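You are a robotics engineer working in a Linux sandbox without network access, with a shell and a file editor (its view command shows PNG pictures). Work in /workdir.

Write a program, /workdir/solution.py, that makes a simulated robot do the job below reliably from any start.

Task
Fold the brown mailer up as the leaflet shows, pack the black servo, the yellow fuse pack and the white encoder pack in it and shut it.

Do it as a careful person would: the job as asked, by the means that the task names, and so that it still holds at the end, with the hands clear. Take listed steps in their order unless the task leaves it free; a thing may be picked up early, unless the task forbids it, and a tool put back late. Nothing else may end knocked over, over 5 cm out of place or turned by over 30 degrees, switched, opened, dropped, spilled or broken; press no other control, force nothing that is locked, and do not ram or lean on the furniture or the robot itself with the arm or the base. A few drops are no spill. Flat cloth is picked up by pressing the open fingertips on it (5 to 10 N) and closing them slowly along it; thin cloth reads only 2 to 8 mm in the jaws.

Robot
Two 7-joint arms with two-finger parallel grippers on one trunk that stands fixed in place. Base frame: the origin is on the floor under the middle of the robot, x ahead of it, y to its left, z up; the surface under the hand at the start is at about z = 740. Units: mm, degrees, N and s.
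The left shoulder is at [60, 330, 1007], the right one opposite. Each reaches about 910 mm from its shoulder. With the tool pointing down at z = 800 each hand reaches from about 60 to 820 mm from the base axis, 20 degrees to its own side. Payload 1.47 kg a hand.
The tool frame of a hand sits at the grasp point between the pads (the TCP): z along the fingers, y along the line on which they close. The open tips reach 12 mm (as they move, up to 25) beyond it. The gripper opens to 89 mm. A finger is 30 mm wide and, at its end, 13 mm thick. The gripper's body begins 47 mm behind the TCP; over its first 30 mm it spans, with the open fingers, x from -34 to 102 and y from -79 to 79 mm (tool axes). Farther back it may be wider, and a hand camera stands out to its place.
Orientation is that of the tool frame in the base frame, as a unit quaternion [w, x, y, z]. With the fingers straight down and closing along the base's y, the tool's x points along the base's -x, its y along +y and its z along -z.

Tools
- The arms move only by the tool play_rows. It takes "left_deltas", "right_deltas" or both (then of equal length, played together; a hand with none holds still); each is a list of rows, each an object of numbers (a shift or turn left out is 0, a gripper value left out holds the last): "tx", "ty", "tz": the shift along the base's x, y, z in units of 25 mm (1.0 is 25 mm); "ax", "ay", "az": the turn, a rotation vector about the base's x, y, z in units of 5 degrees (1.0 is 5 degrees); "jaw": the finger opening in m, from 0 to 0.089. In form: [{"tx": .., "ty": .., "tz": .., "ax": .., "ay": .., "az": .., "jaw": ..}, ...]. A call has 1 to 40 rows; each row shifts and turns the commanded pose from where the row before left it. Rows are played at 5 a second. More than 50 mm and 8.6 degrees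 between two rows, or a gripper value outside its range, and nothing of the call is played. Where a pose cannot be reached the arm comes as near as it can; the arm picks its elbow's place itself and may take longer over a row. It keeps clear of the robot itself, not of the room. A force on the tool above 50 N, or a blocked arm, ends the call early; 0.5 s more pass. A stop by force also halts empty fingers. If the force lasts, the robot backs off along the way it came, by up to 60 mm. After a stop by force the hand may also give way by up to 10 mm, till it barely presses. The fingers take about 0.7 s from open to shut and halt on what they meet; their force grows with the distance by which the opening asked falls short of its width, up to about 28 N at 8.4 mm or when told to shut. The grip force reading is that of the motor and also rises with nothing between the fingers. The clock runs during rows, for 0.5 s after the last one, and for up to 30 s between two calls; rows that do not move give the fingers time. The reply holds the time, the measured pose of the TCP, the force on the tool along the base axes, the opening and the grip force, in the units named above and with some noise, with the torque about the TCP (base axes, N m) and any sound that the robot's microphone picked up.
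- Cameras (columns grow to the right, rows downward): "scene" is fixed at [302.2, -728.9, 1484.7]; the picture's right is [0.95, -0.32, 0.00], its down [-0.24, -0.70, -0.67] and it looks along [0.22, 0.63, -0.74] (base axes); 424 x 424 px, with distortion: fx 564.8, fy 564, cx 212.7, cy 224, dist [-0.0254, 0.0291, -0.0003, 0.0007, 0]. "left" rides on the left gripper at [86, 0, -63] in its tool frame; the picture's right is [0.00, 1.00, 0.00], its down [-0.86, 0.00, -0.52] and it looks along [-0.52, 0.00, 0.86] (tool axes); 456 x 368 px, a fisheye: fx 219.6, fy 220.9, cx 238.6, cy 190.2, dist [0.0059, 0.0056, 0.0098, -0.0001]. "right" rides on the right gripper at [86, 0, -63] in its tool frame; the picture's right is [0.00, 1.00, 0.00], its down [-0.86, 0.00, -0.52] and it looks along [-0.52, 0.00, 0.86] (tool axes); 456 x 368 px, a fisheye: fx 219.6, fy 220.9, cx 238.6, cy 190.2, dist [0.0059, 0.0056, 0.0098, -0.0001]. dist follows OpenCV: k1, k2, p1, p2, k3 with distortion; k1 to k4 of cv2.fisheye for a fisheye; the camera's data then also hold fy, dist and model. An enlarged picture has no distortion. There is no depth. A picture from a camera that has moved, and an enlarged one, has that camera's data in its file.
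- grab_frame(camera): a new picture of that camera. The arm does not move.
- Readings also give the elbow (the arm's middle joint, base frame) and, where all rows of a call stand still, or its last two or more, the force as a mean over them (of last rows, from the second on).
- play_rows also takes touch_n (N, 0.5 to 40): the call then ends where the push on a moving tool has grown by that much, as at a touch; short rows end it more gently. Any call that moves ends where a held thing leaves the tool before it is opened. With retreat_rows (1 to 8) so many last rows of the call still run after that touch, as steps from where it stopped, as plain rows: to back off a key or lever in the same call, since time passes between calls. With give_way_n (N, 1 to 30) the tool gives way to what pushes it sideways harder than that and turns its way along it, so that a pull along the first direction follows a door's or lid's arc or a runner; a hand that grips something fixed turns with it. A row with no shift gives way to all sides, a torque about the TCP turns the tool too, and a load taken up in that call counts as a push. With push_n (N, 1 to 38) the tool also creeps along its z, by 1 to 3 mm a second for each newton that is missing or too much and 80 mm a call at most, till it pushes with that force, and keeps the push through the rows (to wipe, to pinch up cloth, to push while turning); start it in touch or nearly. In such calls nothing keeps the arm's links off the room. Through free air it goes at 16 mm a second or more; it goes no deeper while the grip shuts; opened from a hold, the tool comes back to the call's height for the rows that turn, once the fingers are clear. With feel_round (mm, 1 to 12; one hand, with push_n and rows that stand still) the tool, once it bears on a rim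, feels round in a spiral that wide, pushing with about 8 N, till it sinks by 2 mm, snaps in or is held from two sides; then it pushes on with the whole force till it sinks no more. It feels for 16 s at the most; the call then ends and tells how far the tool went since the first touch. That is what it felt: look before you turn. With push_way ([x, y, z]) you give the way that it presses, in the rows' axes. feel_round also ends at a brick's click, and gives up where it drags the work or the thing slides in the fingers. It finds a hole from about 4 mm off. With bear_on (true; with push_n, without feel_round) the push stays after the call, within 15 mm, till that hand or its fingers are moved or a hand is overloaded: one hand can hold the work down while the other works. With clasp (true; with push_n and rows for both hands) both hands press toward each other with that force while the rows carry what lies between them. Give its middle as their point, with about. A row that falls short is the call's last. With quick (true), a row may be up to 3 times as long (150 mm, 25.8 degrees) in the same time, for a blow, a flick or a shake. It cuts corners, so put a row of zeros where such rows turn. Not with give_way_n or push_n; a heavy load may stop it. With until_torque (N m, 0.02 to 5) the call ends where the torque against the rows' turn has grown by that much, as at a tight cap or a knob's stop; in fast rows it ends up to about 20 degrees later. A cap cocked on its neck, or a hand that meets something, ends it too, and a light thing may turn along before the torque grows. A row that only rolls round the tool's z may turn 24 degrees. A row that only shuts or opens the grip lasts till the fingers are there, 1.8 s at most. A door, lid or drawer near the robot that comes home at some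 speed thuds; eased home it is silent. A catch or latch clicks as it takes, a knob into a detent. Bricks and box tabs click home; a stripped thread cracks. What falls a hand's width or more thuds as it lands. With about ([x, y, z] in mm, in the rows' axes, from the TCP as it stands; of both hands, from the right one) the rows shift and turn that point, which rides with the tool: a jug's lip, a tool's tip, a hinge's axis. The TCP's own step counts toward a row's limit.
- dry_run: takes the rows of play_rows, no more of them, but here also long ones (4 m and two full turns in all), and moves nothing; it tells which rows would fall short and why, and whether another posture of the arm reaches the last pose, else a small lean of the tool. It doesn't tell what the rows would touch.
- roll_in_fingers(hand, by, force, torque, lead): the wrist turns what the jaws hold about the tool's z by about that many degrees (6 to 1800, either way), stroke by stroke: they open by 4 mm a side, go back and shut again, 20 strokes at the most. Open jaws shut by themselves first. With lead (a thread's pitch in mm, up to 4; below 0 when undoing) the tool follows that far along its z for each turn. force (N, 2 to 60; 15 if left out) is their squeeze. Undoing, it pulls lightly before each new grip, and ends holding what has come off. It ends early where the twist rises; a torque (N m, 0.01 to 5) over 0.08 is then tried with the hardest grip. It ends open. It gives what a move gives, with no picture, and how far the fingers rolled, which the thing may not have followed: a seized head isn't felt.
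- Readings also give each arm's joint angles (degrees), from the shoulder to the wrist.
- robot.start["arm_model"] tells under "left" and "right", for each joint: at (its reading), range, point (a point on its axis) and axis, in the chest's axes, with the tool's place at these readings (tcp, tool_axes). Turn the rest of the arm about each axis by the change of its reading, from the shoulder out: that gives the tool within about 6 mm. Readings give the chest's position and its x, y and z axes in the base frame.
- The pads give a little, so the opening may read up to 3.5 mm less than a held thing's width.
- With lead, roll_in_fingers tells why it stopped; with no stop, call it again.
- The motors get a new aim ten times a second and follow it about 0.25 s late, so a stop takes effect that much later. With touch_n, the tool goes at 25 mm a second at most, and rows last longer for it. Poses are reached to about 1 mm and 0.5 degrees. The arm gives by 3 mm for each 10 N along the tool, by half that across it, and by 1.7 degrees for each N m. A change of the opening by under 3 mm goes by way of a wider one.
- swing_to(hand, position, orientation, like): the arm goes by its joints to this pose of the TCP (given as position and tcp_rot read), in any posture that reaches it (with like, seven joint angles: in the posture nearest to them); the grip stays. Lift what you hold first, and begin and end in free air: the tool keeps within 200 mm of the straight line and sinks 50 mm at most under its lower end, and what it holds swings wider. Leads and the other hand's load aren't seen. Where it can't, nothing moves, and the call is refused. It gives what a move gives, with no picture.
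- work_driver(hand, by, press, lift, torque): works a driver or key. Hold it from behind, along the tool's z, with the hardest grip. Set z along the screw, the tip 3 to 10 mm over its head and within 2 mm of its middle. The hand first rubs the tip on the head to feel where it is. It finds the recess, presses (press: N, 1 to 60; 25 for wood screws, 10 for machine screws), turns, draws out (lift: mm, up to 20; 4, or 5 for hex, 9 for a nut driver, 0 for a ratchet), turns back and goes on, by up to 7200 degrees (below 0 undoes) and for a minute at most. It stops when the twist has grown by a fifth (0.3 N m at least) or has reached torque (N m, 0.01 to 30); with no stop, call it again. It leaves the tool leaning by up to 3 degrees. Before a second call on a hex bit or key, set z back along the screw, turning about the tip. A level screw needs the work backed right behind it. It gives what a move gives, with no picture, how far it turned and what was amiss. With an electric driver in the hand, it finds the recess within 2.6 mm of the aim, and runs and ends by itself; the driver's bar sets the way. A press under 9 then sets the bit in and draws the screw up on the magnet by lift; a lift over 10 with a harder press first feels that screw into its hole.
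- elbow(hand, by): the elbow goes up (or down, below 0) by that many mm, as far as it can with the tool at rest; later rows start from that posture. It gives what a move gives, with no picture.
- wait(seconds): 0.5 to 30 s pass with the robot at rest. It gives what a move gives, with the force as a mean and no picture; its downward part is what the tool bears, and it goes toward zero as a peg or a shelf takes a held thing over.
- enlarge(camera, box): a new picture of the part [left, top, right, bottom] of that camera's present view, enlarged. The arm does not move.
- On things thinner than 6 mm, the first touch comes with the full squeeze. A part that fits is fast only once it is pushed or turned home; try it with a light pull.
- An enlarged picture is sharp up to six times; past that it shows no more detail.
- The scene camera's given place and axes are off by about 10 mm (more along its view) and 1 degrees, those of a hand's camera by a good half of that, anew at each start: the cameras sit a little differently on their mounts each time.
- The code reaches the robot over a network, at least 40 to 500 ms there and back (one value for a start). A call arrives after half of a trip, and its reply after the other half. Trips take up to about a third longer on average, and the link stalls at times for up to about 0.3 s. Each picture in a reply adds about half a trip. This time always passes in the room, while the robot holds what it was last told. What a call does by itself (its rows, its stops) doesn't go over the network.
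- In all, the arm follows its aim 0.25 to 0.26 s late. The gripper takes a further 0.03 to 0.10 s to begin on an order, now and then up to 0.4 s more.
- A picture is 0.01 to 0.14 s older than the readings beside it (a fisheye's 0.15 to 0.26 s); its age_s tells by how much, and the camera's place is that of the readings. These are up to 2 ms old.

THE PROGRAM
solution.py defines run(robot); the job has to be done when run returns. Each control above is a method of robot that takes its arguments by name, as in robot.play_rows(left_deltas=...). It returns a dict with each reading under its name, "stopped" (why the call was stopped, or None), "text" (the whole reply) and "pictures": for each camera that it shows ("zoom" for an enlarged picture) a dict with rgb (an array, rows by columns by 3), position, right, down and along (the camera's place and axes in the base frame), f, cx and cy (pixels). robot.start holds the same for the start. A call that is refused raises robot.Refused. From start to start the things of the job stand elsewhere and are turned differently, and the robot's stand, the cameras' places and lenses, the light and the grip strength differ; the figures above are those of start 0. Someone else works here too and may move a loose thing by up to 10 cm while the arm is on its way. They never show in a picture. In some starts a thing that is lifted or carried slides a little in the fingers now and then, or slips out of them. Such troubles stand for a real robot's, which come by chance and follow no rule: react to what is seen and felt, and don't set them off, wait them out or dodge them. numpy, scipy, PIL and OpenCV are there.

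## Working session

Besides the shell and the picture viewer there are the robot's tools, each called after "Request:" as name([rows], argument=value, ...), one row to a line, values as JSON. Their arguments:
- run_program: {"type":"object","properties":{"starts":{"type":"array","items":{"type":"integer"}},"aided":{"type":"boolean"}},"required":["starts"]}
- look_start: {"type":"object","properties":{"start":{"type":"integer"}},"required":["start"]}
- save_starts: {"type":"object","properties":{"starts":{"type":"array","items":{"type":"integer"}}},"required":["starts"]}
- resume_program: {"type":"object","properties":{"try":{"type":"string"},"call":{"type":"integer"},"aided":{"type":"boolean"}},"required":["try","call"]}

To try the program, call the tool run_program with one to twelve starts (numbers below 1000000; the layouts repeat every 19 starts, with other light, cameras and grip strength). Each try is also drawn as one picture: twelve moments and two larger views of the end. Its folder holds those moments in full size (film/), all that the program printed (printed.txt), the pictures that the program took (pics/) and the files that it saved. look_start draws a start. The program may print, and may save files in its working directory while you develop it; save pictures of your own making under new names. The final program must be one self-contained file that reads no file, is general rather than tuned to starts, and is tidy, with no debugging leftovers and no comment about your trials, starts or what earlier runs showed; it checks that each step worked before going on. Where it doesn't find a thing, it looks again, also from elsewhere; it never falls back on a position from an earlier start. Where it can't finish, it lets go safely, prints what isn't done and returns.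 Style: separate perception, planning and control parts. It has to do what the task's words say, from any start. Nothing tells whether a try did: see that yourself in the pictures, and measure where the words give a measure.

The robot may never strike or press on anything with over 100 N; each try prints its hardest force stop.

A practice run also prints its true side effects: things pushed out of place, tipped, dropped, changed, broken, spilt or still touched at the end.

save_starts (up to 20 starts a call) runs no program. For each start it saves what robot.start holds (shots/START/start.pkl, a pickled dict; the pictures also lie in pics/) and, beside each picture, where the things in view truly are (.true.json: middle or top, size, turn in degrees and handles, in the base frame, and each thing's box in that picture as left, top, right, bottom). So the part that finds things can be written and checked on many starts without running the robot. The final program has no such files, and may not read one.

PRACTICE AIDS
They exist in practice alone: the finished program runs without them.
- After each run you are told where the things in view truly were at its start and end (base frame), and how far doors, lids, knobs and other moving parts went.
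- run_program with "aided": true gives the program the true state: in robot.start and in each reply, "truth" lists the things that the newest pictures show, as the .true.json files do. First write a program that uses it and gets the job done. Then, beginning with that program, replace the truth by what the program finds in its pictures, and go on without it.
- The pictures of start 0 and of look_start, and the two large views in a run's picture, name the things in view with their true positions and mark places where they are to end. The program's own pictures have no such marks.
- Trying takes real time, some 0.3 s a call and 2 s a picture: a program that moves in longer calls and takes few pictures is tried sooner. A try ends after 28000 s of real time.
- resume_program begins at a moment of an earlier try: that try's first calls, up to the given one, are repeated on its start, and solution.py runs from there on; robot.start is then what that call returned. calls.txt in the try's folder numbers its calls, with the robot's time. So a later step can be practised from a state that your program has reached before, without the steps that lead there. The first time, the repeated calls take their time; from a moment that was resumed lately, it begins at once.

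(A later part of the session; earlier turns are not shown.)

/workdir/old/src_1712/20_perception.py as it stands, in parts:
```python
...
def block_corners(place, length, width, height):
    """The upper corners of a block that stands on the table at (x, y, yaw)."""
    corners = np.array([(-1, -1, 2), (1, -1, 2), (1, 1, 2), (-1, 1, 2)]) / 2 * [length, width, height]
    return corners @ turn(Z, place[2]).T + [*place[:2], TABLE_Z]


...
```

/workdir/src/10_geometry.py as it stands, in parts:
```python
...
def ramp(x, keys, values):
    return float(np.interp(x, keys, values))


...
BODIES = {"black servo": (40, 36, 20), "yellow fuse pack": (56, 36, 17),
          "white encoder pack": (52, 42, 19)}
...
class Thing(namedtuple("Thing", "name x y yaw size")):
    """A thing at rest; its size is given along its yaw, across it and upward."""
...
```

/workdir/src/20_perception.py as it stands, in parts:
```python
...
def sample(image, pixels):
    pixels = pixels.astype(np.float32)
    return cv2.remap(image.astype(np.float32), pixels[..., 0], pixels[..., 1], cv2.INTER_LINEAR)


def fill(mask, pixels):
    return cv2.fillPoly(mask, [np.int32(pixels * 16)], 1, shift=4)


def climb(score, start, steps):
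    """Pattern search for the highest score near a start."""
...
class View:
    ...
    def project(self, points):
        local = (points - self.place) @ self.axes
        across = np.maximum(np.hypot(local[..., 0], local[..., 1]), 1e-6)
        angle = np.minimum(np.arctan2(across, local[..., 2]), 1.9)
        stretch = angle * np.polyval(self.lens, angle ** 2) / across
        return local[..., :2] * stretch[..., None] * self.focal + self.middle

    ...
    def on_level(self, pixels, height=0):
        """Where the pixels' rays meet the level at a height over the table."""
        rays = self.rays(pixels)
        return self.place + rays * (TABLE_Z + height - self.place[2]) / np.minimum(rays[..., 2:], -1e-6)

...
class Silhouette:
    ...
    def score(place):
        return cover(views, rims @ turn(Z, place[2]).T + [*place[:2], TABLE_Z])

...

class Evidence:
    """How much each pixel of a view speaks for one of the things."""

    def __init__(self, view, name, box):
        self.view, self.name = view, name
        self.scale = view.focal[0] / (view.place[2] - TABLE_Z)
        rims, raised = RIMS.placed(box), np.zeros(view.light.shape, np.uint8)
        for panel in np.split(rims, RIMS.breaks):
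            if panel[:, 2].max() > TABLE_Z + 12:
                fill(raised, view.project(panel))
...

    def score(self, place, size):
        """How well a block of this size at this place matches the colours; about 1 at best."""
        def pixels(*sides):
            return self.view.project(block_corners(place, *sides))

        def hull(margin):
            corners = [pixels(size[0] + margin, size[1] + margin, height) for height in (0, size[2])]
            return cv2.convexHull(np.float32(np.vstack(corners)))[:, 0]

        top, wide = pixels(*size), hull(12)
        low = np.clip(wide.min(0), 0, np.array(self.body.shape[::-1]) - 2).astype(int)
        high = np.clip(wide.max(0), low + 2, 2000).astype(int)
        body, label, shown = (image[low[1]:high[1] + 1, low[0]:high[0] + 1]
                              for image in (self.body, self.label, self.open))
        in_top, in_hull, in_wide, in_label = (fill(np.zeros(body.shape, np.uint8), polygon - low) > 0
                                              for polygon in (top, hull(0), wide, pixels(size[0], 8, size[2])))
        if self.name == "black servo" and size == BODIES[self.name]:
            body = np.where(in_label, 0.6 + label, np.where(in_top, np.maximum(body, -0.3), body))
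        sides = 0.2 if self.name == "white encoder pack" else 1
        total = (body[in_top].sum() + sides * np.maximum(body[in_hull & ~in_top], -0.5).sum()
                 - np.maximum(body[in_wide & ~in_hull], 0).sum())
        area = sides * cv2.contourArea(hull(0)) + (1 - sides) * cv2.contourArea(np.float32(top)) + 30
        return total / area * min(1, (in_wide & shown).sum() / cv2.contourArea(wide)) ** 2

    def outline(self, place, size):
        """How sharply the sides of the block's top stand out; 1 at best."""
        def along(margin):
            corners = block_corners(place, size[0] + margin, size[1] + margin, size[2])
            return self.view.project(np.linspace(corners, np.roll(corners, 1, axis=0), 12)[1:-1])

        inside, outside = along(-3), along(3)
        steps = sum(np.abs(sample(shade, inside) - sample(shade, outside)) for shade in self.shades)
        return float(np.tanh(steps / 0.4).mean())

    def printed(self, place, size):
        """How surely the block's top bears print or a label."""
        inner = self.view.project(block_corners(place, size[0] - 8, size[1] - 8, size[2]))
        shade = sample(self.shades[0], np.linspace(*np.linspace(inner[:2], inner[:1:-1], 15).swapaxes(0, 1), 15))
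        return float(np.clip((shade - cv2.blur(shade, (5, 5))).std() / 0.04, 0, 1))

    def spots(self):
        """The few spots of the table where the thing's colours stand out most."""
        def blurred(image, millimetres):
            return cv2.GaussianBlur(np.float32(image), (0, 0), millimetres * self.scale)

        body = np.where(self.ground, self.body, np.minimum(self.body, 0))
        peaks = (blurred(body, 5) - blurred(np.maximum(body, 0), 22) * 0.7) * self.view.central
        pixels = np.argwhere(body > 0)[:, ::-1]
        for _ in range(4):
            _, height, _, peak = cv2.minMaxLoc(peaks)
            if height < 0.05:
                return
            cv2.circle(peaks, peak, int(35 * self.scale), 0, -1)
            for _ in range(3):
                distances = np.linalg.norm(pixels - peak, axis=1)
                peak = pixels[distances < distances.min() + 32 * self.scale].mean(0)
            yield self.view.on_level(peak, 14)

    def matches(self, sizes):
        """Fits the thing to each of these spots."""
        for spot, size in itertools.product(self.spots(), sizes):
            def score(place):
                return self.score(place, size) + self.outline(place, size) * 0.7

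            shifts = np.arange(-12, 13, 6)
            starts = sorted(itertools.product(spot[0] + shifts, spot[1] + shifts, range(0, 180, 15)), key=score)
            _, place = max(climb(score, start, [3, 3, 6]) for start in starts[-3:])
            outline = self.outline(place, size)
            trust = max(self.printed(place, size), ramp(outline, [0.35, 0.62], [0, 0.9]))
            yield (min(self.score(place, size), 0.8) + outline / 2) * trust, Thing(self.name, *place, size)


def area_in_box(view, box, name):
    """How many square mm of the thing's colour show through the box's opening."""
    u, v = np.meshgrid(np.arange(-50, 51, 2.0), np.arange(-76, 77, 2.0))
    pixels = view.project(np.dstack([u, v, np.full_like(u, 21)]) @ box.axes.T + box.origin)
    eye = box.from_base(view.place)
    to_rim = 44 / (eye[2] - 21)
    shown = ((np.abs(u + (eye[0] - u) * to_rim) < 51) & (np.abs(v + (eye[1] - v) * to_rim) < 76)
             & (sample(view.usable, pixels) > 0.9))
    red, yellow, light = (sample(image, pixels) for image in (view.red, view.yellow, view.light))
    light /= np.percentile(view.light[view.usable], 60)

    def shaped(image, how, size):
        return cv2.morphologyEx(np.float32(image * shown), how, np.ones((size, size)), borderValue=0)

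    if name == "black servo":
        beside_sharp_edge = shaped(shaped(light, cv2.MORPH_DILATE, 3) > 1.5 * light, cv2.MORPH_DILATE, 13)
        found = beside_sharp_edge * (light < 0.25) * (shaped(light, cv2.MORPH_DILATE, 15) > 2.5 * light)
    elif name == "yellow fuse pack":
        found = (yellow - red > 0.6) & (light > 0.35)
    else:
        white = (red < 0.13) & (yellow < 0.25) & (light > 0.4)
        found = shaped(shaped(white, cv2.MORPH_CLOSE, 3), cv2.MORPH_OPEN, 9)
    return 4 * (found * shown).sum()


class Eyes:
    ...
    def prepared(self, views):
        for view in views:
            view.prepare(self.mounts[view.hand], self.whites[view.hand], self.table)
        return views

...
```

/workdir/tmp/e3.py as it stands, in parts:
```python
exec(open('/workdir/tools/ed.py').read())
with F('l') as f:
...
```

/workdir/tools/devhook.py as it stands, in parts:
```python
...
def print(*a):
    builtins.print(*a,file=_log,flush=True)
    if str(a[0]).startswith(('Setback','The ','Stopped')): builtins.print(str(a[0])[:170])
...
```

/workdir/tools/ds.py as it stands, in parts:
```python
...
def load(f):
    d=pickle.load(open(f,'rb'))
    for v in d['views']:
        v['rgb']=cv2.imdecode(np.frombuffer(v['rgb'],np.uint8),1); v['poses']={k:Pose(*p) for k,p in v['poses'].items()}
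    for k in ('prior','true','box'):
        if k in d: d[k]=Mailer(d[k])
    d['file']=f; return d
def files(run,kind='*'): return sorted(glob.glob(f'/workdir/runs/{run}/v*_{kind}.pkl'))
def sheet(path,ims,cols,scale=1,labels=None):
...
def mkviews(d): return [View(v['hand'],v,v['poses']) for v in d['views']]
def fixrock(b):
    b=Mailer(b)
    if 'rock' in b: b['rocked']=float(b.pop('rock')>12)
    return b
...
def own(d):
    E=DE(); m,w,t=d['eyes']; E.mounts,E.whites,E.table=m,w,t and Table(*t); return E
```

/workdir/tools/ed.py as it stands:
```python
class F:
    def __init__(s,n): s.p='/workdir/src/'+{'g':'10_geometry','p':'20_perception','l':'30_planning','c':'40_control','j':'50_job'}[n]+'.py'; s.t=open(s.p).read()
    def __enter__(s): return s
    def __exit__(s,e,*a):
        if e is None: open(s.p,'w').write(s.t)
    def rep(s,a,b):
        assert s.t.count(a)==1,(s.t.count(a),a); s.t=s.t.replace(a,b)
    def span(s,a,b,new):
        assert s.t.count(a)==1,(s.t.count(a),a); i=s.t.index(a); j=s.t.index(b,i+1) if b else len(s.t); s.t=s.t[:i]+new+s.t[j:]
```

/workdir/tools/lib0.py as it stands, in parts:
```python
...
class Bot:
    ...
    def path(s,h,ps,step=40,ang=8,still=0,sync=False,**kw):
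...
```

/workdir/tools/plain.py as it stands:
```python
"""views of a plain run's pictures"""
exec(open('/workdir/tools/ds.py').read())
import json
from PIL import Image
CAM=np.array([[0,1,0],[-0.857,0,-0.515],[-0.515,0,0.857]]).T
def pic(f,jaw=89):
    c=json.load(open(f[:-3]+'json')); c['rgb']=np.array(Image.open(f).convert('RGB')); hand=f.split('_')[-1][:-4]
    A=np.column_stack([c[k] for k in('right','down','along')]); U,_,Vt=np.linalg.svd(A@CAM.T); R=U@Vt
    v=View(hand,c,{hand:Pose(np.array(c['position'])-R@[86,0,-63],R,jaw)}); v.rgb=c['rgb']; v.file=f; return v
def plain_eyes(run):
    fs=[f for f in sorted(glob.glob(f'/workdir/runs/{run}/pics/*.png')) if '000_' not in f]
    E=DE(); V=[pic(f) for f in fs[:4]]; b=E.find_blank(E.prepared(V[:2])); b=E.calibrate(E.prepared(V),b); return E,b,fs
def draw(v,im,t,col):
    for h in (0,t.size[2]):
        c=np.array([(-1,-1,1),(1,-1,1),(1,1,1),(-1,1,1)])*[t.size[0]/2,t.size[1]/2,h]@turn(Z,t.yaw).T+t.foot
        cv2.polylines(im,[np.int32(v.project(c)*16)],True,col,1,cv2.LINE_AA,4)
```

```bash
cd /workdir; cat > tmp/show.py <<'E'
exec(open('/workdir/tools/plain.py').read())
L=[(11,11),(11,13),(11,17),(11,23),(30,12),(30,19),(30,23),(3,15),(3,17),(3,21),(14,11),(14,14),(14,15),(14,17),(26,7),(26,9),(26,27),(26,29),(36,10),(36,14)]
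ims=[];lab=[]
for s,k in L:
    d=load(f'/workdir/runs/065_start{s}/v{k:03d}_thing.pkl'); E=own(d); v=E.prepared(mkviews(d))[0]; n=d['name']; t=d['all'][n]
    a,b,c=BODIES[n]; ev=Evidence(v,n,d['box']); M=sorted(ev.matches([(a,b,c),(a,c,b),(b,c,a)]),reverse=True)
    print(s,k,n,t['centre'],t['tilt'])
    for m,th in M[:3]: print('     %.2f'%m,np.round(th[1:4]),th.size,[round(float(g(th[1:4],th.size)),2) for g in (ev.score,ev.outline,ev.printed)])
    im=np.uint8(255*(d['views'][0]['rgb']/255)**0.75).copy(); p=v.project(np.array(t['centre'])).astype(int)
    x,y=np.clip(p[0]-75,0,456-150),np.clip(p[1]-75,0,368-150)
    body=np.uint8(np.dstack([(ev.body+1)*127]*3)); 
    if M: draw(v,body,M[0][1],(0,255,255))
    ims.append(np.hstack([im[y:y+150,x:x+150],body[y:y+150,x:x+150]])); lab.append(f'{s} {k}')
sheet('/workdir/tmp/s.png',ims,4,1.5,lab)
E
python3 tmp/show.py
```

```text
11 11 white encoder pack [479.0, -317.0, 749.0] 0
     0.49 [ 569. -275.  156.] (52, 19, 42) [0.43, 0.12, 1.0]
     0.32 [ 540. -258.  134.] (52, 19, 42) [0.12, 0.38, 1.0]
     0.31 [ 565. -236.  177.] (42, 19, 52) [0.41, 0.38, 0.51]
11 13 black servo [562.0, 322.0, 764.0] 90
     0.97 [563. 326.  86.] (36, 20, 40) [0.52, 0.9, 1.0]
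     0.95 [565. 326.  87.] (40, 20, 36) [0.53, 0.84, 1.0]
     0.91 [565. 327.   9.] (40, 36, 20) [0.54, 0.75, 1.0]
11 17 black servo [562.0, 322.0, 764.0] 90
     1.25 [562. 327.  66.] (36, 20, 40) [0.81, 0.91, 1.0]
     1.19 [561. 327.  66.] (40, 20, 36) [0.74, 0.9, 1.0]
     1.11 [560. 329. 148.] (40, 36, 20) [0.71, 0.8, 1.0]
11 23 yellow fuse pack [445.0, 318.0, 758.0] 90
     0.56 [459. 287. 152.] (36, 17, 56) [0.13, 0.87, 1.0]
     0.52 [438. 300. 147.] (56, 17, 36) [0.21, 0.6, 1.0]
     0.47 [443. 318.  63.] (56, 36, 17) [0.09, 0.76, 1.0]
30 12 black servo [582.0, 280.0, 760.0] 90
     0.97 [581. 282.  72.] (40, 20, 36) [0.5, 0.93, 1.0]
     0.90 [578. 280.  70.] (36, 20, 40) [0.44, 0.91, 1.0]
     0.62 [590. 283. 123.] (40, 36, 20) [0.3, 0.64, 1.0]
30 19 yellow fuse pack [481.0, 318.0, 758.0] 90
     1.12 [480. 317.  75.] (56, 17, 36) [0.83, 0.89, 0.13]
     1.12 [480. 317.  75.] (56, 17, 36) [0.83, 0.89, 0.13]
     1.05 [484. 318.  74.] (56, 36, 17) [0.59, 0.92, 1.0]
30 23 yellow fuse pack [481.0, 318.0, 758.0] 90
     1.17 [481. 318.  74.] (56, 17, 36) [0.95, 0.99, 0.12]
     1.16 [481. 318.  75.] (56, 17, 36) [0.96, 0.98, 0.12]
     1.03 [480. 318.  76.] (56, 36, 17) [0.61, 0.83, 1.0]
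3 15 black servo [585.0, 336.0, 759.0] 90
     1.01 [582. 334.  72.] (40, 20, 36) [0.63, 0.98, 0.55]
     0.92 [580. 334.  68.] (36, 20, 40) [0.6, 0.84, 0.56]
     0.65 [595. 345. 151.] (40, 36, 20) [0.38, 0.54, 1.0]
3 17 black servo [585.0, 336.0, 759.0] 90
     1.05 [590. 337.  54.] (36, 20, 40) [0.73, 0.63, 1.0]
     1.05 [590. 337.  54.] (36, 20, 40) [0.73, 0.63, 1.0]
     1.01 [585. 334.  72.] (40, 20, 36) [0.68, 0.79, 0.94]
3 21 yellow fuse pack [625.0, 240.0, 768.0] 90
     1.09 [621. 241.  71.] (36, 17, 56) [0.92, 0.82, 0.16]
     1.09 [621. 241.  71.] (36, 17, 56) [0.92, 0.82, 0.16]
     1.06 [642. 254.  48.] (56, 36, 17) [0.75, 0.61, 1.0]
14 11 white encoder pack [438.0, -420.0, 749.0] 0
     0.38 [ 580. -344.   30.] (42, 19, 52) [0.29, 0.18, 1.0]
     0.31 [ 435. -379.  120.] (52, 19, 42) [0.07, 0.48, 1.0]
     0.31 [ 432. -360.  116.] (42, 19, 52) [0.06, 0.48, 1.0]
14 14 black servo [441.0, 241.0, 750.0] 0
     0.39 [476. 250. 105.] (40, 36, 20) [0.19, 0.4, 1.0]
     0.36 [467. 246. 129.] (36, 20, 40) [0.1, 0.51, 1.0]
     0.34 [465. 247. 130.] (40, 20, 36) [0.09, 0.5, 1.0]
14 15 black servo [441.0, 241.0, 750.0] 0
     0.84 [454. 247.  12.] (40, 36, 20) [0.52, 0.64, 1.0]
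     0.84 [454. 247.  12.] (40, 36, 20) [0.52, 0.64, 1.0]
     0.68 [455. 244.  99.] (36, 20, 40) [0.26, 0.85, 1.0]
14 17 black servo [441.0, 241.0, 750.0] 0
26 7 black servo [540.0, 223.0, 750.0] 0
     0.91 [550. 223.   9.] (40, 36, 20) [0.56, 0.7, 1.0]
     0.61 [582. 222.  39.] (40, 20, 36) [0.26, 0.69, 1.0]
     0.51 [589. 220. 129.] (36, 20, 40) [0.16, 0.71, 1.0]
26 9 black servo [540.0, 223.0, 750.0] 0
     0.91 [554. 222.  31.] (40, 36, 20) [0.59, 0.65, 1.0]
     0.61 [582. 219.  43.] (40, 20, 36) [0.24, 0.73, 1.0]
     0.47 [583. 216. 104.] (36, 20, 40) [0.15, 0.63, 1.0]
26 27 white encoder pack [605.0, -319.0, 766.0] 90
     0.52 [ 611. -327.  105.] (52, 19, 42) [0.42, 0.37, 0.85]
     0.40 [ 603. -320.  106.] (42, 19, 52) [0.58, 0.49, 0.1]
     0.38 [ 617. -332.  100.] (52, 42, 19) [0.2, 0.36, 1.0]
26 29 white encoder pack [605.0, -319.0, 766.0] 90
     0.33 [ 602. -320.   91.] (42, 19, 52) [0.1, 0.46, 1.0]
     0.25 [ 602. -322.  116.] (52, 19, 42) [0.08, 0.33, 1.0]
     0.19 [ 619. -335.   93.] (52, 42, 19) [0.03, 0.33, 1.0]
36 10 white encoder pack [585.0, -264.0, 749.0] 0
     0.43 [ 612. -191.   18.] (52, 42, 19) [0.26, 0.35, 1.0]
     0.41 [ 611. -189.   10.] (52, 42, 19) [0.27, 0.28, 1.0]
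     0.36 [ 789. -418.   23.] (52, 19, 42) [0.07, 0.59, 1.0]
36 14 black servo [585.0, 323.0, 764.0] 90
     1.03 [589. 327.  81.] (36, 20, 40) [0.62, 0.82, 1.0]
     1.02 [591. 327.  75.] (40, 20, 36) [0.63, 0.77, 1.0]
     0.83 [599. 335. 129.] (40, 36, 20) [0.45, 0.77, 1.0]
```

View /workdir/tmp/s.png

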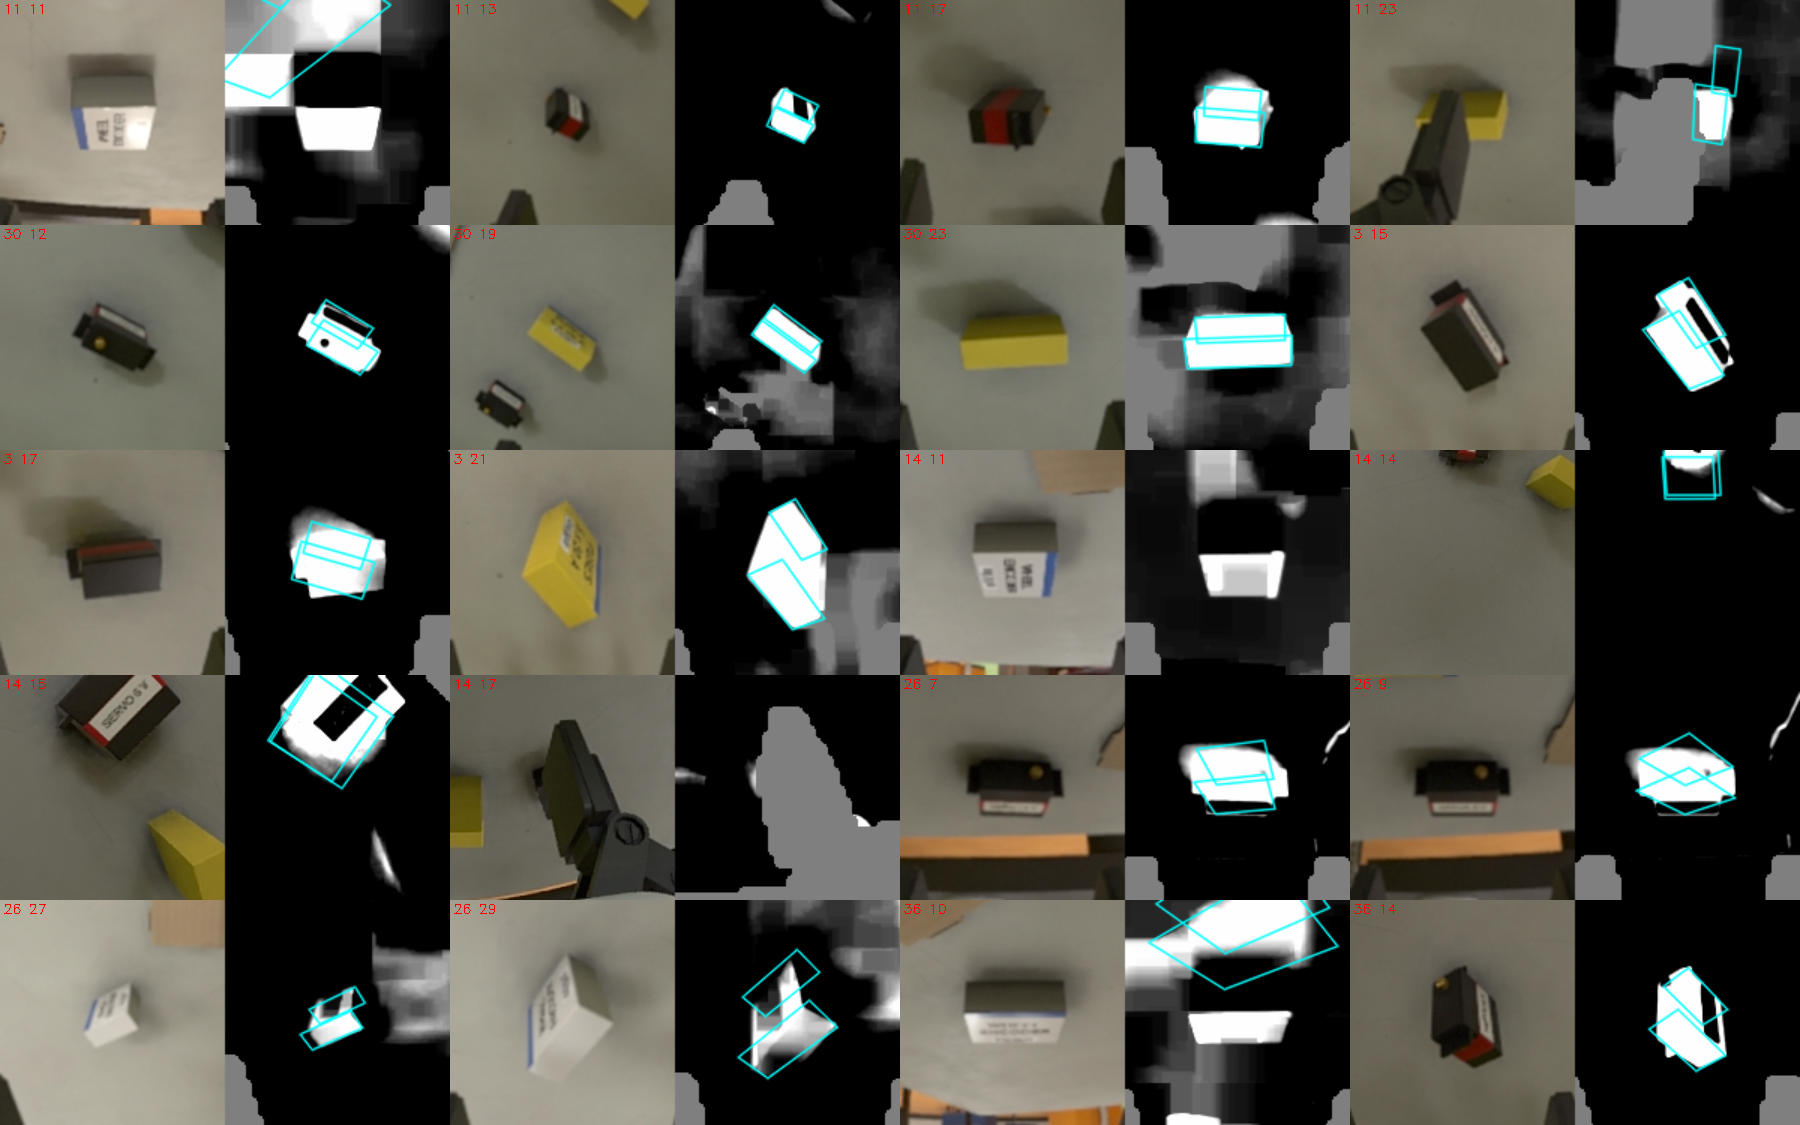

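```bash
cd /workdir; cat > tmp/e1.py <<'E'
exec(open('/workdir/tools/ed.py').read())
s=open('/workdir/src/20_perception.py').read()
a=s.index("    def score(self, place, size):"); b=s.index("    def outline(self, place, size):")
s=s[:a]+'''    def score(self, place, size):
        """How well a block of this size at this place matches the colours; about 1 at best."""
        def pixels(*sides):
            return self.view.project(block_corners(place, *sides))

        def hull(length, width, *heights):
            corners = [pixels(length, width, height) for height in heights]
            return cv2.convexHull(np.float32(np.vstack(corners)))[:, 0]

        def inside(polygon):
            return fill(np.zeros(body.shape, np.uint8), polygon - low) > 0

        length, width, height = size
        top, whole, wide = pixels(*size), hull(length, width, 0, height), hull(length + 12, width + 12, 0, height)
        low = np.clip(wide.min(0), 0, np.array(self.body.shape[::-1]) - 2).astype(int)
        high = np.clip(wide.max(0), low + 2, 2000).astype(int)
        body, label, shown = (image[low[1]:high[1] + 1, low[0]:high[0] + 1]
                              for image in (self.body, self.label, self.open))
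        in_top, in_hull, in_wide = map(inside, (top, whole, wide))
        if self.name == "black servo" and size == BODIES[self.name]:
            body = np.where(inside(pixels(length, 8, height)), 0.6 + label,
                            np.where(in_top, np.maximum(body, -0.3), body))
        elif self.name == "black servo":
            band = hull(length, width, 11, 25) if length > height else hull(14, width, 0, height)
            body = np.where(inside(band) & ~in_top, np.maximum(body, label), body)
        sides = 0.2 if self.name == "white encoder pack" else 1
        total = (body[in_top].sum() + sides * np.maximum(body[in_hull & ~in_top], -0.5).sum()
                 - np.maximum(body[in_wide & ~in_hull], 0).sum())
        area = sides * cv2.contourArea(whole) + (1 - sides) * cv2.contourArea(np.float32(top)) + 30
        return total / area * min(1, (in_wide & shown).sum() / cv2.contourArea(wide)) ** 2

'''+s[b:]
s=s.replace('''        shade = sample(self.shades[0], np.linspace(*np.linspace(inner[:2], inner[:1:-1], 15).swapaxes(0, 1), 15))
''','''        ends = np.linspace(inner[:2], inner[:1:-1], 15)
        shade = sample(self.shades[0], np.linspace(ends[:, 0], ends[:, 1], 15))
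''')
s=s.replace('"""The few spots of the table where the thing\'s colours stand out most."""','"""The few pixels around which the thing\'s colours stand out most."""')
s=s.replace("            yield self.view.on_level(peak, 14)\n","            yield peak\n")
a=s.index("    def matches(self, sizes):"); b=s.index("def area_in_box")
s=s[:a]+'''    def match(self, size, starts):
        """Fits a block of this size to the picture, from the best of the starts."""
        def fit(place):
            return self.score(place, size) + self.outline(place, size) * 0.7

        best, place = max(climb(fit, start, [3, 3, 6]) for start in sorted(starts, key=fit)[-3:])
        outline = self.outline(place, size)
        trust = max(self.printed(place, size), ramp(outline, [0.35, 0.62], [0, 0.9]))
        return Match((min(self.score(place, size), 0.8) + outline / 2) * trust, best,
                     Thing(self.name, *place, size))

    def matches(self, sizes):
        """Fits blocks of these sizes at each of the spots."""
        shifts = np.arange(-12, 13, 6)
        for spot, size in itertools.product(self.spots(), sizes):
            x, y, _ = self.view.on_level(spot, 0.7 * size[2])
            yield self.match(size, itertools.product(x + shifts, y + shifts, range(0, 180, 15)))


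'''+s[b:]
s=s.replace('''class Evidence:
''','''Match = namedtuple("Match", "merit fit thing")


class Evidence:
''')
open('/workdir/src/20_perception.py','w').write(s)
E
python3 tmp/e1.py
cat > tools/t_cands.py <<'E'
"""all candidates for saved views -> /tmp/cands.pkl"""
exec(open('/workdir/tools/ds.py').read())
cv2.setNumThreads(1)
from multiprocessing import Pool
def one(run):
    out=[]; last={}
    for f in files(run,'thing'):
        d=load(f); n=d['name']
        if 'eyes' not in d or len(d['views'])>1: continue
        v=own(d).prepared(mkviews(d))[0]; a,b,c=BODIES[n]; ev=Evidence(v,n,fixrock(d['box']))
        M=list(ev.matches([(a,b,c),(a,c,b),(b,c,a)]))
        seed=ev.match(last[n].size,[last[n][1:4]]) if n in last else None
        T=d['T'].get(n); t=d.get('all',d['T']).get(n)
        out.append(dict(f=f,n=n,T=T,t=t,eye=v.place,M=[(m.merit,m.fit,tuple(m.thing)) for m in M],seed=seed and (seed.merit,seed.fit,tuple(seed.thing)),last=n in last and tuple(last[n])))
        good=[m for m in M if t and np.hypot(*(m.thing.foot-t['centre'])[:2])<15 and m.merit>0.5]
        if good: last[n]=max(good,key=lambda m:m.fit).thing
    return out
if __name__=='__main__':
    runs=[os.path.basename(r) for p in sys.argv[2:] for r in sorted(glob.glob('/workdir/runs/'+p))]
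    with Pool(2) as p: R=sum(p.map(one,runs,1),[])
    pickle.dump(R,open(sys.argv[1],'wb')); print(len(R))
E
for p in 054 055 056 057 058 059 060 061 062 063 065; do echo $p $(ls -d runs/${p}_* | wc -l) $(ls runs/${p}_*/v*_thing.pkl 2>/dev/null| wc -l); done
time python3 tools/t_cands.py /tmp/c65.pkl '065_*'
```

```text
054 10 129
055 1 0
056 12 162
057 12 157
058 10 120
059 6 39
060 6 53
061 6 86
062 6 81
063 5 60
065 6 163
145
real	7m19.850s
user	13m45.570s
sys	0m1.049s
```

```bash
cd /workdir; (nohup python3 tools/t_cands.py /tmp/cold.pkl '056_*' '057_*' '058_*' '061_*' '062_*' > tmp/cold.log 2>&1 &) ; cat > tools/a_cands.py <<'E'
import pickle,sys,numpy as np
BODIES = {"black servo": (40, 36, 20), "yellow fuse pack": (56, 36, 17), "white encoder pack": (52, 42, 19)}
R=sum([pickle.load(open(f,'rb')) for f in sys.argv[1:]],[])
def near(m,p,d=20): return np.hypot(m[2][1]-p[0],m[2][2]-p[1])<d
for r in R:
    t=r['t']
    if not t or not(45<t['tilt']<135): continue
    ok=[m for m in r['M'] if near(m,t['centre'],30)]
    by={}
    for m in ok: by[m[2][4]]=max(by.get(m[2][4],(0,-9)),m[:2],key=lambda x:x[1])
    print(r['f'][18:-10],r['n'][:3],'z%d'%t['centre'][2],' '.join('%s m%.2f f%.2f'%('%d.%d.%d'%k,*v) for k,v in sorted(by.items(),key=lambda kv:kv[0][2])),'| seed',r['seed'] and 'm%.2f f%.2f h%d'%(*r['seed'][:2],r['seed'][2][4][2]))
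E
python3 tools/a_cands.py /tmp/c65.pkl
```

```text
start11/v012 bla z764 40.36.20 m0.69 f0.80 40.20.36 m1.18 f1.35 36.20.40 m1.16 f1.33 | seed m0.00 f0.00 h20
start11/v013 bla z764 40.36.20 m0.91 f1.06 40.20.36 m1.12 f1.29 36.20.40 m1.15 f1.33 | seed m1.08 f1.24 h36
start11/v014 bla z764 40.36.20 m0.68 f0.78 40.20.36 m1.22 f1.47 36.20.40 m1.22 f1.47 | seed m1.21 f1.46 h40
start11/v015 bla z764 40.36.20 m0.69 f0.83 40.20.36 m1.17 f1.33 36.20.40 m1.17 f1.33 | seed m1.16 f1.33 h40
start11/v016 bla z764 40.36.20 m0.64 f0.72 40.20.36 m1.22 f1.43 36.20.40 m1.21 f1.41 | seed m1.22 f1.41 h40
start11/v017 bla z764 40.36.20 m1.11 f1.27 40.20.36 m1.22 f1.39 36.20.40 m1.25 f1.47 | seed m1.21 f1.38 h36
start11/v018 yel z758 56.36.17 m0.60 f0.73 56.17.36 m1.12 f1.48 36.17.56 m0.99 f1.26 | seed m-0.34 f-0.49 h17
start11/v019 yel z758 56.36.17 m0.76 f0.88 56.17.36 m1.12 f1.44 36.17.56 m0.82 f1.07 | seed m1.12 f1.43 h36
start11/v020 yel z758 56.36.17 m0.68 f0.80 56.17.36 m1.11 f1.57 36.17.56 m1.09 f1.38 | seed m1.11 f1.57 h36
start11/v021 yel z758 56.36.17 m0.51 f0.63 56.17.36 m1.00 f1.29 36.17.56 m0.85 f1.11 | seed m0.99 f1.28 h36
start11/v022 yel z758 56.36.17 m0.95 f1.07 56.17.36 m1.09 f1.53 36.17.56 m0.95 f1.22 | seed m1.10 f1.54 h36
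start11/v023 yel z758 56.36.17 m0.47 f0.63 56.17.36 m0.52 f0.65 | seed m0.48 f0.64 h36
start14/v018 yel z768 56.36.17 m0.91 f1.04 56.17.36 m0.86 f0.99 36.17.56 m1.14 f1.51 | seed m0.00 f0.17 h17
start14/v019 yel z768 56.36.17 m0.91 f1.06 56.17.36 m0.78 f0.93 36.17.56 m1.12 f1.46 | seed m1.11 f1.45 h56
start14/v020 yel z768 56.36.17 m0.33 f0.43 56.17.36 m0.94 f1.09 36.17.56 m1.15 f1.61 | seed m1.14 f1.62 h56
start14/v021 yel z768 56.36.17 m1.08 f1.22 56.17.36 m1.08 f1.22 36.17.56 m1.12 f1.52 | seed m1.12 f1.52 h56
start14/v022 yel z768 56.36.17 m0.59 f0.71 56.17.36 m1.08 f1.37 36.17.56 m1.14 f1.63 | seed m1.14 f1.63 h56
start14/v023 yel z768 56.36.17 m0.88 f1.00 56.17.36 m0.73 f0.89 36.17.56 m1.17 f1.66 | seed m1.17 f1.66 h56
start26/v026 whi z766 52.42.19 m0.66 f0.76 52.19.42 m0.83 f0.92 42.19.52 m0.92 f1.23 | seed m-0.09 f-0.98 h19
start26/v027 whi z766 52.42.19 m0.37 f0.44 52.19.42 m0.56 f0.67 42.19.52 m0.40 f0.93 | seed m0.41 f0.91 h52
start26/v028 whi z766 52.42.19 m0.09 f0.16 52.19.42 m0.91 f1.02 42.19.52 m1.07 f1.38 | seed m0.90 f1.01 h42
start26/v029 whi z766 52.42.19 m0.20 f0.26 52.19.42 m0.25 f0.31 42.19.52 m0.33 f0.42 | seed m0.33 f0.43 h52
start26/v030 whi z766 52.42.19 m-0.16 f-0.19 52.19.42 m0.08 f0.19 42.19.52 m0.17 f0.32 | seed m0.17 f0.32 h52
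start26/v031 whi z766  | seed m0.18 f0.34 h52
start3/v012 bla z759 40.36.20 m0.64 f0.76 40.20.36 m1.14 f1.46 36.20.40 m0.99 f1.28 | seed m0.00 f0.00 h20
start3/v013 bla z759 40.36.20 m0.70 f0.84 40.20.36 m1.04 f1.34 36.20.40 m0.90 f1.19 | seed m1.04 f1.35 h36
start3/v014 bla z759 40.36.20 m0.58 f0.69 40.20.36 m1.15 f1.50 36.20.40 m1.08 f1.37 | seed m1.14 f1.51 h36
start3/v015 bla z759 40.36.20 m0.65 f0.76 40.20.36 m1.15 f1.50 36.20.40 m1.04 f1.32 | seed m1.16 f1.50 h36
start3/v016 bla z759 40.36.20 m0.61 f0.69 40.20.36 m1.16 f1.50 36.20.40 m1.11 f1.40 | seed m1.15 f1.51 h36
start3/v017 bla z759 40.36.20 m0.84 f1.00 40.20.36 m1.07 f1.19 36.20.40 m0.93 f1.20 | seed m0.98 f1.27 h36
start3/v018 yel z768 56.36.17 m0.96 f1.09 56.17.36 m0.85 f0.97 36.17.56 m1.11 f1.52 | seed m-0.12 f-0.98 h17
start3/v019 yel z768 56.36.17 m0.98 f1.13 56.17.36 m0.80 f0.95 36.17.56 m1.10 f1.40 | seed m1.10 f1.40 h56
start3/v020 yel z768 56.36.17 m0.38 f0.48 56.17.36 m1.07 f1.21 36.17.56 m1.13 f1.54 | seed m1.13 f1.59 h56
start3/v021 yel z768 56.36.17 m1.07 f1.20 56.17.36 m0.96 f1.20 36.17.56 m1.09 f1.49 | seed m1.08 f1.49 h56
start3/v022 yel z768 56.36.17 m0.77 f0.88 56.17.36 m1.05 f1.33 36.17.56 m1.12 f1.58 | seed m1.12 f1.57 h56
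start3/v023 yel z768 56.36.17 m0.97 f1.09 56.17.36 m0.70 f0.92 36.17.56 m1.17 f1.63 | seed m1.17 f1.63 h56
start3/v024 whi z761 52.42.19 m0.68 f0.78 52.19.42 m1.08 f1.49 42.19.52 m1.06 f1.34 | seed m-0.11 f-0.93 h19
start3/v025 whi z761 52.42.19 m0.69 f0.78 52.19.42 m1.06 f1.34 42.19.52 m0.95 f1.19 | seed m1.05 f1.32 h42
start3/v026 whi z761 52.42.19 m0.16 f0.23 52.19.42 m1.09 f1.42 42.19.52 m0.93 f1.17 | seed m1.10 f1.42 h42
start3/v027 whi z761 52.42.19 m0.69 f0.78 52.19.42 m1.08 f1.40 42.19.52 m1.00 f1.24 | seed m1.07 f1.39 h42
start3/v028 whi z761 52.42.19 m0.10 f0.16 52.19.42 m0.87 f1.13 42.19.52 m0.66 f0.87 | seed m0.88 f1.13 h42
start3/v029 whi z761 52.42.19 m0.14 f0.21 52.19.42 m0.79 f1.01 42.19.52 m0.49 f0.79 | seed m0.79 f1.01 h42
start30/v012 bla z760 40.36.20 m0.62 f0.75 40.20.36 m1.15 f1.34 36.20.40 m1.01 f1.19 | seed m0.00 f0.00 h20
start30/v013 bla z760 40.36.20 m0.71 f0.76 40.20.36 m0.99 f1.16 36.20.40 m0.88 f1.05 | seed m0.99 f1.16 h36
start30/v014 bla z760 40.36.20 m0.51 f0.64 40.20.36 m1.27 f1.46 36.20.40 m1.23 f1.42 | seed m1.26 f1.45 h36
start30/v015 bla z760 40.36.20 m0.65 f0.76 40.20.36 m1.25 f1.45 36.20.40 m1.14 f1.32 | seed m1.26 f1.45 h36
start30/v016 bla z760 40.36.20 m0.62 f0.72 40.20.36 m1.26 f1.45 36.20.40 m1.23 f1.42 | seed m1.26 f1.45 h36
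start30/v017 bla z760 40.36.20 m0.83 f0.98 40.20.36 m1.20 f1.38 36.20.40 m1.17 f1.33 | seed m1.21 f1.38 h36
start30/v018 yel z758 56.36.17 m0.83 f0.97 56.17.36 m1.13 f1.52 36.17.56 m0.81 f1.06 | seed m-0.47 f-0.44 h17
start30/v019 yel z758 56.36.17 m1.04 f1.22 56.17.36 m1.12 f1.45 36.17.56 m0.74 f0.98 | seed m1.12 f1.45 h36
start30/v020 yel z758 56.36.17 m0.50 f0.62 56.17.36 m1.15 f1.60 36.17.56 m1.10 f1.49 | seed m1.14 f1.59 h36
start30/v021 yel z758 56.36.17 m0.92 f1.03 56.17.36 m1.11 f1.48 36.17.56 m0.78 f1.02 | seed m1.11 f1.48 h36
start30/v022 yel z758 56.36.17 m0.57 f0.68 56.17.36 m1.11 f1.57 36.17.56 m1.10 f1.41 | seed m1.11 f1.56 h36
start30/v023 yel z758 56.36.17 m1.03 f1.19 56.17.36 m1.17 f1.65 36.17.56 m0.87 f1.13 | seed m1.17 f1.64 h36
start36/v011 bla z764 40.36.20 m0.80 f0.90 40.20.36 m1.21 f1.37 36.20.40 m1.20 f1.37 | seed m0.08 f0.18 h20
start36/v012 bla z764 40.36.20 m1.02 f1.18 40.20.36 m1.14 f1.32 36.20.40 m1.21 f1.40 | seed m1.12 f1.30 h36
start36/v013 bla z764 40.36.20 m0.72 f0.82 40.20.36 m1.22 f1.50 36.20.40 m1.21 f1.47 | seed m1.22 f1.46 h40
start36/v014 bla z764 40.36.20 m0.83 f0.98 40.20.36 m1.17 f1.32 36.20.40 m1.19 f1.35 | seed m1.17 f1.32 h36
start36/v015 bla z764 40.36.20 m0.64 f0.75 40.20.36 m1.23 f1.50 36.20.40 m1.22 f1.50 | seed m1.22 f1.50 h40
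start36/v016 bla z764 40.36.20 m1.05 f1.20 40.20.36 m1.21 f1.37 36.20.40 m1.20 f1.36 | seed m1.21 f1.38 h36
```

```bash
cd /workdir; for s in 100 101 102 103 104 105 107 108 109 110 111; do echo "== $s $(tail -1 runs/064_start$s/calls.txt)"; cut -c1-220 runs/064_start$s/printed.txt; done; grep -n swing runs/064_start100/calls.txt | tail -5; tail -62 runs/064_start100/calls.txt | head -40 | tr '\n' ';'
```

```text
== 100 438 854.5 s grab_frame
Setback while trying to shut the lid: it found no way there; nothing moved
The mailer is folded, packed and shut.
== 101 406 755.8 s grab_frame
The mailer is folded, packed and shut.
== 102 441 826.6 s grab_frame
Setback while trying to pack the yellow fuse pack: the yellow fuse pack isn't in the fingers
The mailer is folded, packed and shut.
== 103 398 879.1 s grab_frame
The mailer is folded, packed and shut.
== 104 382 760.0 s grab_frame
The mailer is folded, packed and shut.
== 105 486 947.9 s grab_frame
Setback while trying to make room for the blank: stopped in row 2 (right hand): the held thing left the tool; the commanded pose is now the measured one
Setback while trying to pack the black servo: stopped in row 5 (left hand): the held thing left the tool; the commanded pose is now the measured one
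The mailer is folded, packed and shut.
== 107 410 979.3 s grab_frame
The mailer is folded, packed and shut.
== 108 402 914.6 s grab_frame
Setback while trying to pack the yellow fuse pack: the yellow fuse pack isn't in the fingers
The mailer is folded, packed and shut.
== 109 458 889.7 s grab_frame
Setback while trying to pack the black servo: stopped in row 5 (left hand): the held thing left the tool; the commanded pose is now the measured one
The mailer is folded, packed and shut.
== 110 418 817.8 s grab_frame
The mailer is folded, packed and shut.
== 111 446 945.3 s grab_frame
The mailer is folded, packed and shut.
406:406 776.1 s swing_to
411:411 786.8 s swing_to
413:413 790.8 s swing_to
433:433 847.5 s swing_to
435:435 851.9 s swing_to
377 721.6 s grab_frame;378 721.8 s grab_frame;379 723.7 s play_rows;380 725.4 s play_rows;381 726.2 s play_rows;382 726.5 s grab_frame;383 726.8 s grab_frame;384 728.9 s play_rows;385 730.6 s play_rows;386 737.8 s play_rows;387 740.1 s play_rows;388 741.5 s play_rows;389 742.5 s play_rows;390 743.8 s play_rows;391 744.8 s play_rows;392 747.1 s play_rows;393 748.3 s swing_to;394 748.4 s grab_frame;395 748.6 s grab_frame;396 750.3 s play_rows;397 756.0 s swing_to;398 758.7 s play_rows;399 760.3 s play_rows;400 761.1 s play_rows;401 762.6 s play_rows;402 763.6 s play_rows;403 765.0 s play_rows;404 770.8 s swing_to;405 772.3 s play_rows;406 776.1 s swing_to;407 777.8 s play_rows;408 778.0 s grab_frame;409 778.2 s grab_frame;410 780.8 s play_rows;411 786.8 s swing_to;412 788.5 s play_rows;413 790.8 s swing_to;414 793.5 s play_rows;415 793.7 s grab_frame;416 793.9 s grab_frame;
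```

View /workdir/runs/064_start100/film.png

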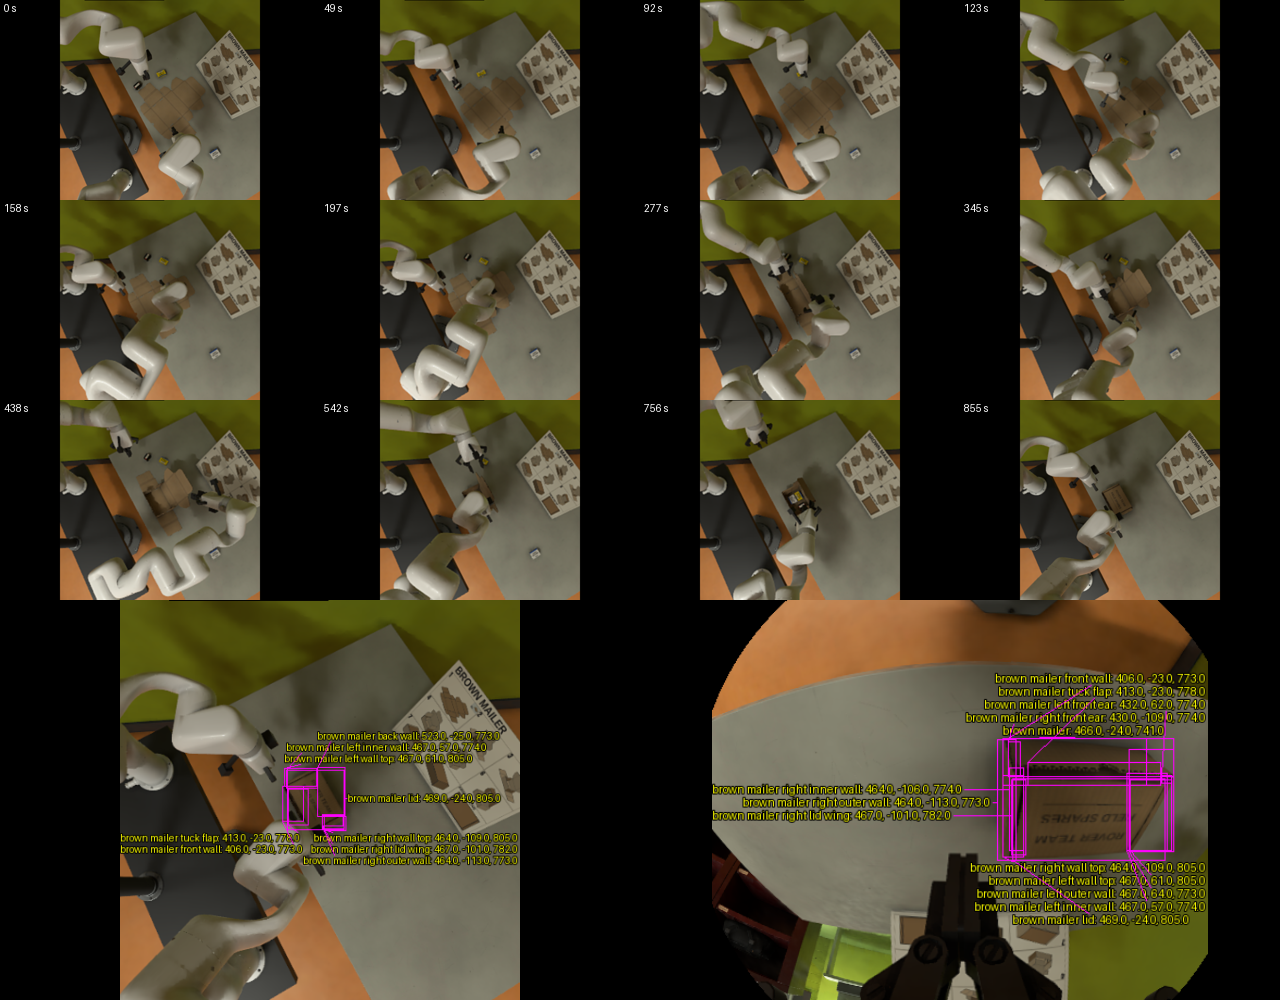

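```bash
cd /workdir; cat > tools/b_cands.py <<'E'
import pickle,sys,numpy as np
BODIES = {"black servo": (40, 36, 20), "yellow fuse pack": (56, 36, 17), "white encoder pack": (52, 42, 19)}
R=sum([pickle.load(open(f,'rb')) for f in sys.argv[1:]],[])
def near(m,p,d=20): return np.hypot(m[2][1]-p[0],m[2][2]-p[1])<d
def wrap(d,p): return (d+p/2)%p-p/2
def old(r):
    n=r['n']; out=[]
    for st,doubt in((0,0),(1,0.15)):
        out+=[(m[0]-doubt-np.linalg.norm([*m[2][1:3],740]-r['eye'])/1000,m) for m in r['M'] if (m[2][4]!=BODIES[n])==st and m[0]-doubt>(0.88 if n[0]=='b' else 0.58)]
        if out and max(out)[0]>0.85: break
    return max(out)[1] if out else None
def new(r,doubt=0.1,bonus=0.1,fd=0.5):
    n=r['n']; d=lambda m:doubt*(m[2][4]!=BODIES[n])
    M=[(m[0]-d(m),m[1]-d(m)*fd,m[2]) for m in r['M']]
    if r['seed'] and bonus is not None:
        m=r['seed']; M.append((m[0]+bonus,m[1]+bonus*fd,m[2]))
    M=[m for m in M if m[0]>(0.88 if n[0]=='b' else 0.58)]
    if not M: return None
    w=max(M,key=lambda m:m[0]-np.linalg.norm([*m[2][1:3],740]-r['eye'])/1000)
    return max((m for m in M if near(m,w[2][1:3],30)),key=lambda m:m[1])
def judge(r,m):
    t=r['t']; n=r['n']
    if not t: return 'notruth'
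    if m is None: return 'miss' if r['T'] else 'absent'
    if not near(m,t['centre'],25): return 'FALSE'
    st=45<t['tilt']<135
    if st!=(m[2][4]!=BODIES[n]): return 'size'
    if not st and abs(wrap(m[2][3]-t['yaw'],180))>12 or not near(m,t['centre'],9): return 'off'
    return 'ok'
from collections import Counter
for name,g in [('old',old)]+[('new %s %s %s'%k,(lambda r,k=k:new(r,*k))) for k in ((0.1,None,0.5),(0.1,0.1,0.5),(0.1,0.1,1),(0.15,0.1,0.5),(0.15,0.15,0.5),(0.15,0.15,1),(0.05,0.1,1))]:
    print(name,sorted(Counter(judge(r,g(r)) for r in R).items()))
for r in R:
    m=new(r); j=judge(r,m)
    if j not in('ok','absent','notruth'): print(r['f'][14:-10],r['n'][:3],j,judge(r,old(r)),r['t']['centre'],r['t']['yaw'],r['t']['tilt'],m and ('m%.2f f%.2f'%m[:2],np.round(m[2][1:4]).tolist(),m[2][4]),r['seed'] and 'seed %.2f'%r['seed'][0])
E
python3 tools/b_cands.py /tmp/c65.pkl; sleep 540; cat tmp/cold.log
```

```text
old [('FALSE', 2), ('miss', 12), ('off', 2), ('ok', 125), ('size', 4)]
new 0.1 None 0.5 [('FALSE', 1), ('miss', 11), ('off', 1), ('ok', 132)]
new 0.1 0.1 0.5 [('miss', 6), ('ok', 139)]
new 0.1 0.1 1 [('miss', 6), ('ok', 139)]
new 0.15 0.1 0.5 [('miss', 6), ('ok', 139)]
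new 0.15 0.15 0.5 [('miss', 6), ('ok', 139)]
new 0.15 0.15 1 [('miss', 6), ('ok', 139)]
new 0.05 0.1 1 [('miss', 6), ('ok', 139)]
065_start14/v014 bla miss miss [441.0, 241.0, 750.0] -177.0 0 None seed 0.24
065_start14/v017 bla miss miss [441.0, 241.0, 750.0] -177.0 0 None seed 0.33
065_start26/v027 whi miss miss [605.0, -319.0, 766.0] -23.0 90 None seed 0.41
065_start26/v029 whi miss miss [605.0, -319.0, 766.0] -23.0 90 None seed 0.33
065_start26/v030 whi miss miss [605.0, -319.0, 766.0] -23.0 90 None seed 0.17
065_start26/v031 whi miss miss [605.0, -319.0, 766.0] -23.0 90 None seed 0.18
```

```bash
cd /workdir; for i in $(seq 57); do [ -s tmp/cold.log ] && break; sleep 10; done; cat tmp/cold.log
```

```text
468
```

```bash
cd /workdir; for i in $(seq 57); do [ -s tmp/cold.log ] && break; sleep 10; done; cat tmp/cold.log; [ -s tmp/cold.log ] && python3 tools/b_cands.py /tmp/cold.pkl
```

```text
468
old [('miss', 2), ('off', 2), ('ok', 464)]
new 0.1 None 0.5 [('miss', 2), ('off', 2), ('ok', 464)]
new 0.1 0.1 0.5 [('miss', 2), ('off', 1), ('ok', 465)]
new 0.1 0.1 1 [('miss', 2), ('ok', 466)]
new 0.15 0.1 0.5 [('miss', 2), ('off', 1), ('ok', 465)]
new 0.15 0.15 0.5 [('miss', 2), ('ok', 466)]
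new 0.15 0.15 1 [('miss', 2), ('ok', 466)]
new 0.05 0.1 1 [('FALSE', 1), ('miss', 1), ('ok', 466)]
057_start27/v006 whi miss miss [541.0, -477.0, 749.0] 97.0 0 None None
057_start28/v006 whi miss miss [613.0, -462.0, 749.0] -114.0 0 None None
061_start43/v044 yel off off [642.0, 201.0, 748.0] -60.0 0 ('m0.94 f1.10', [651.0, 207.0, 122.0], (56, 36, 17)) seed 0.87
```

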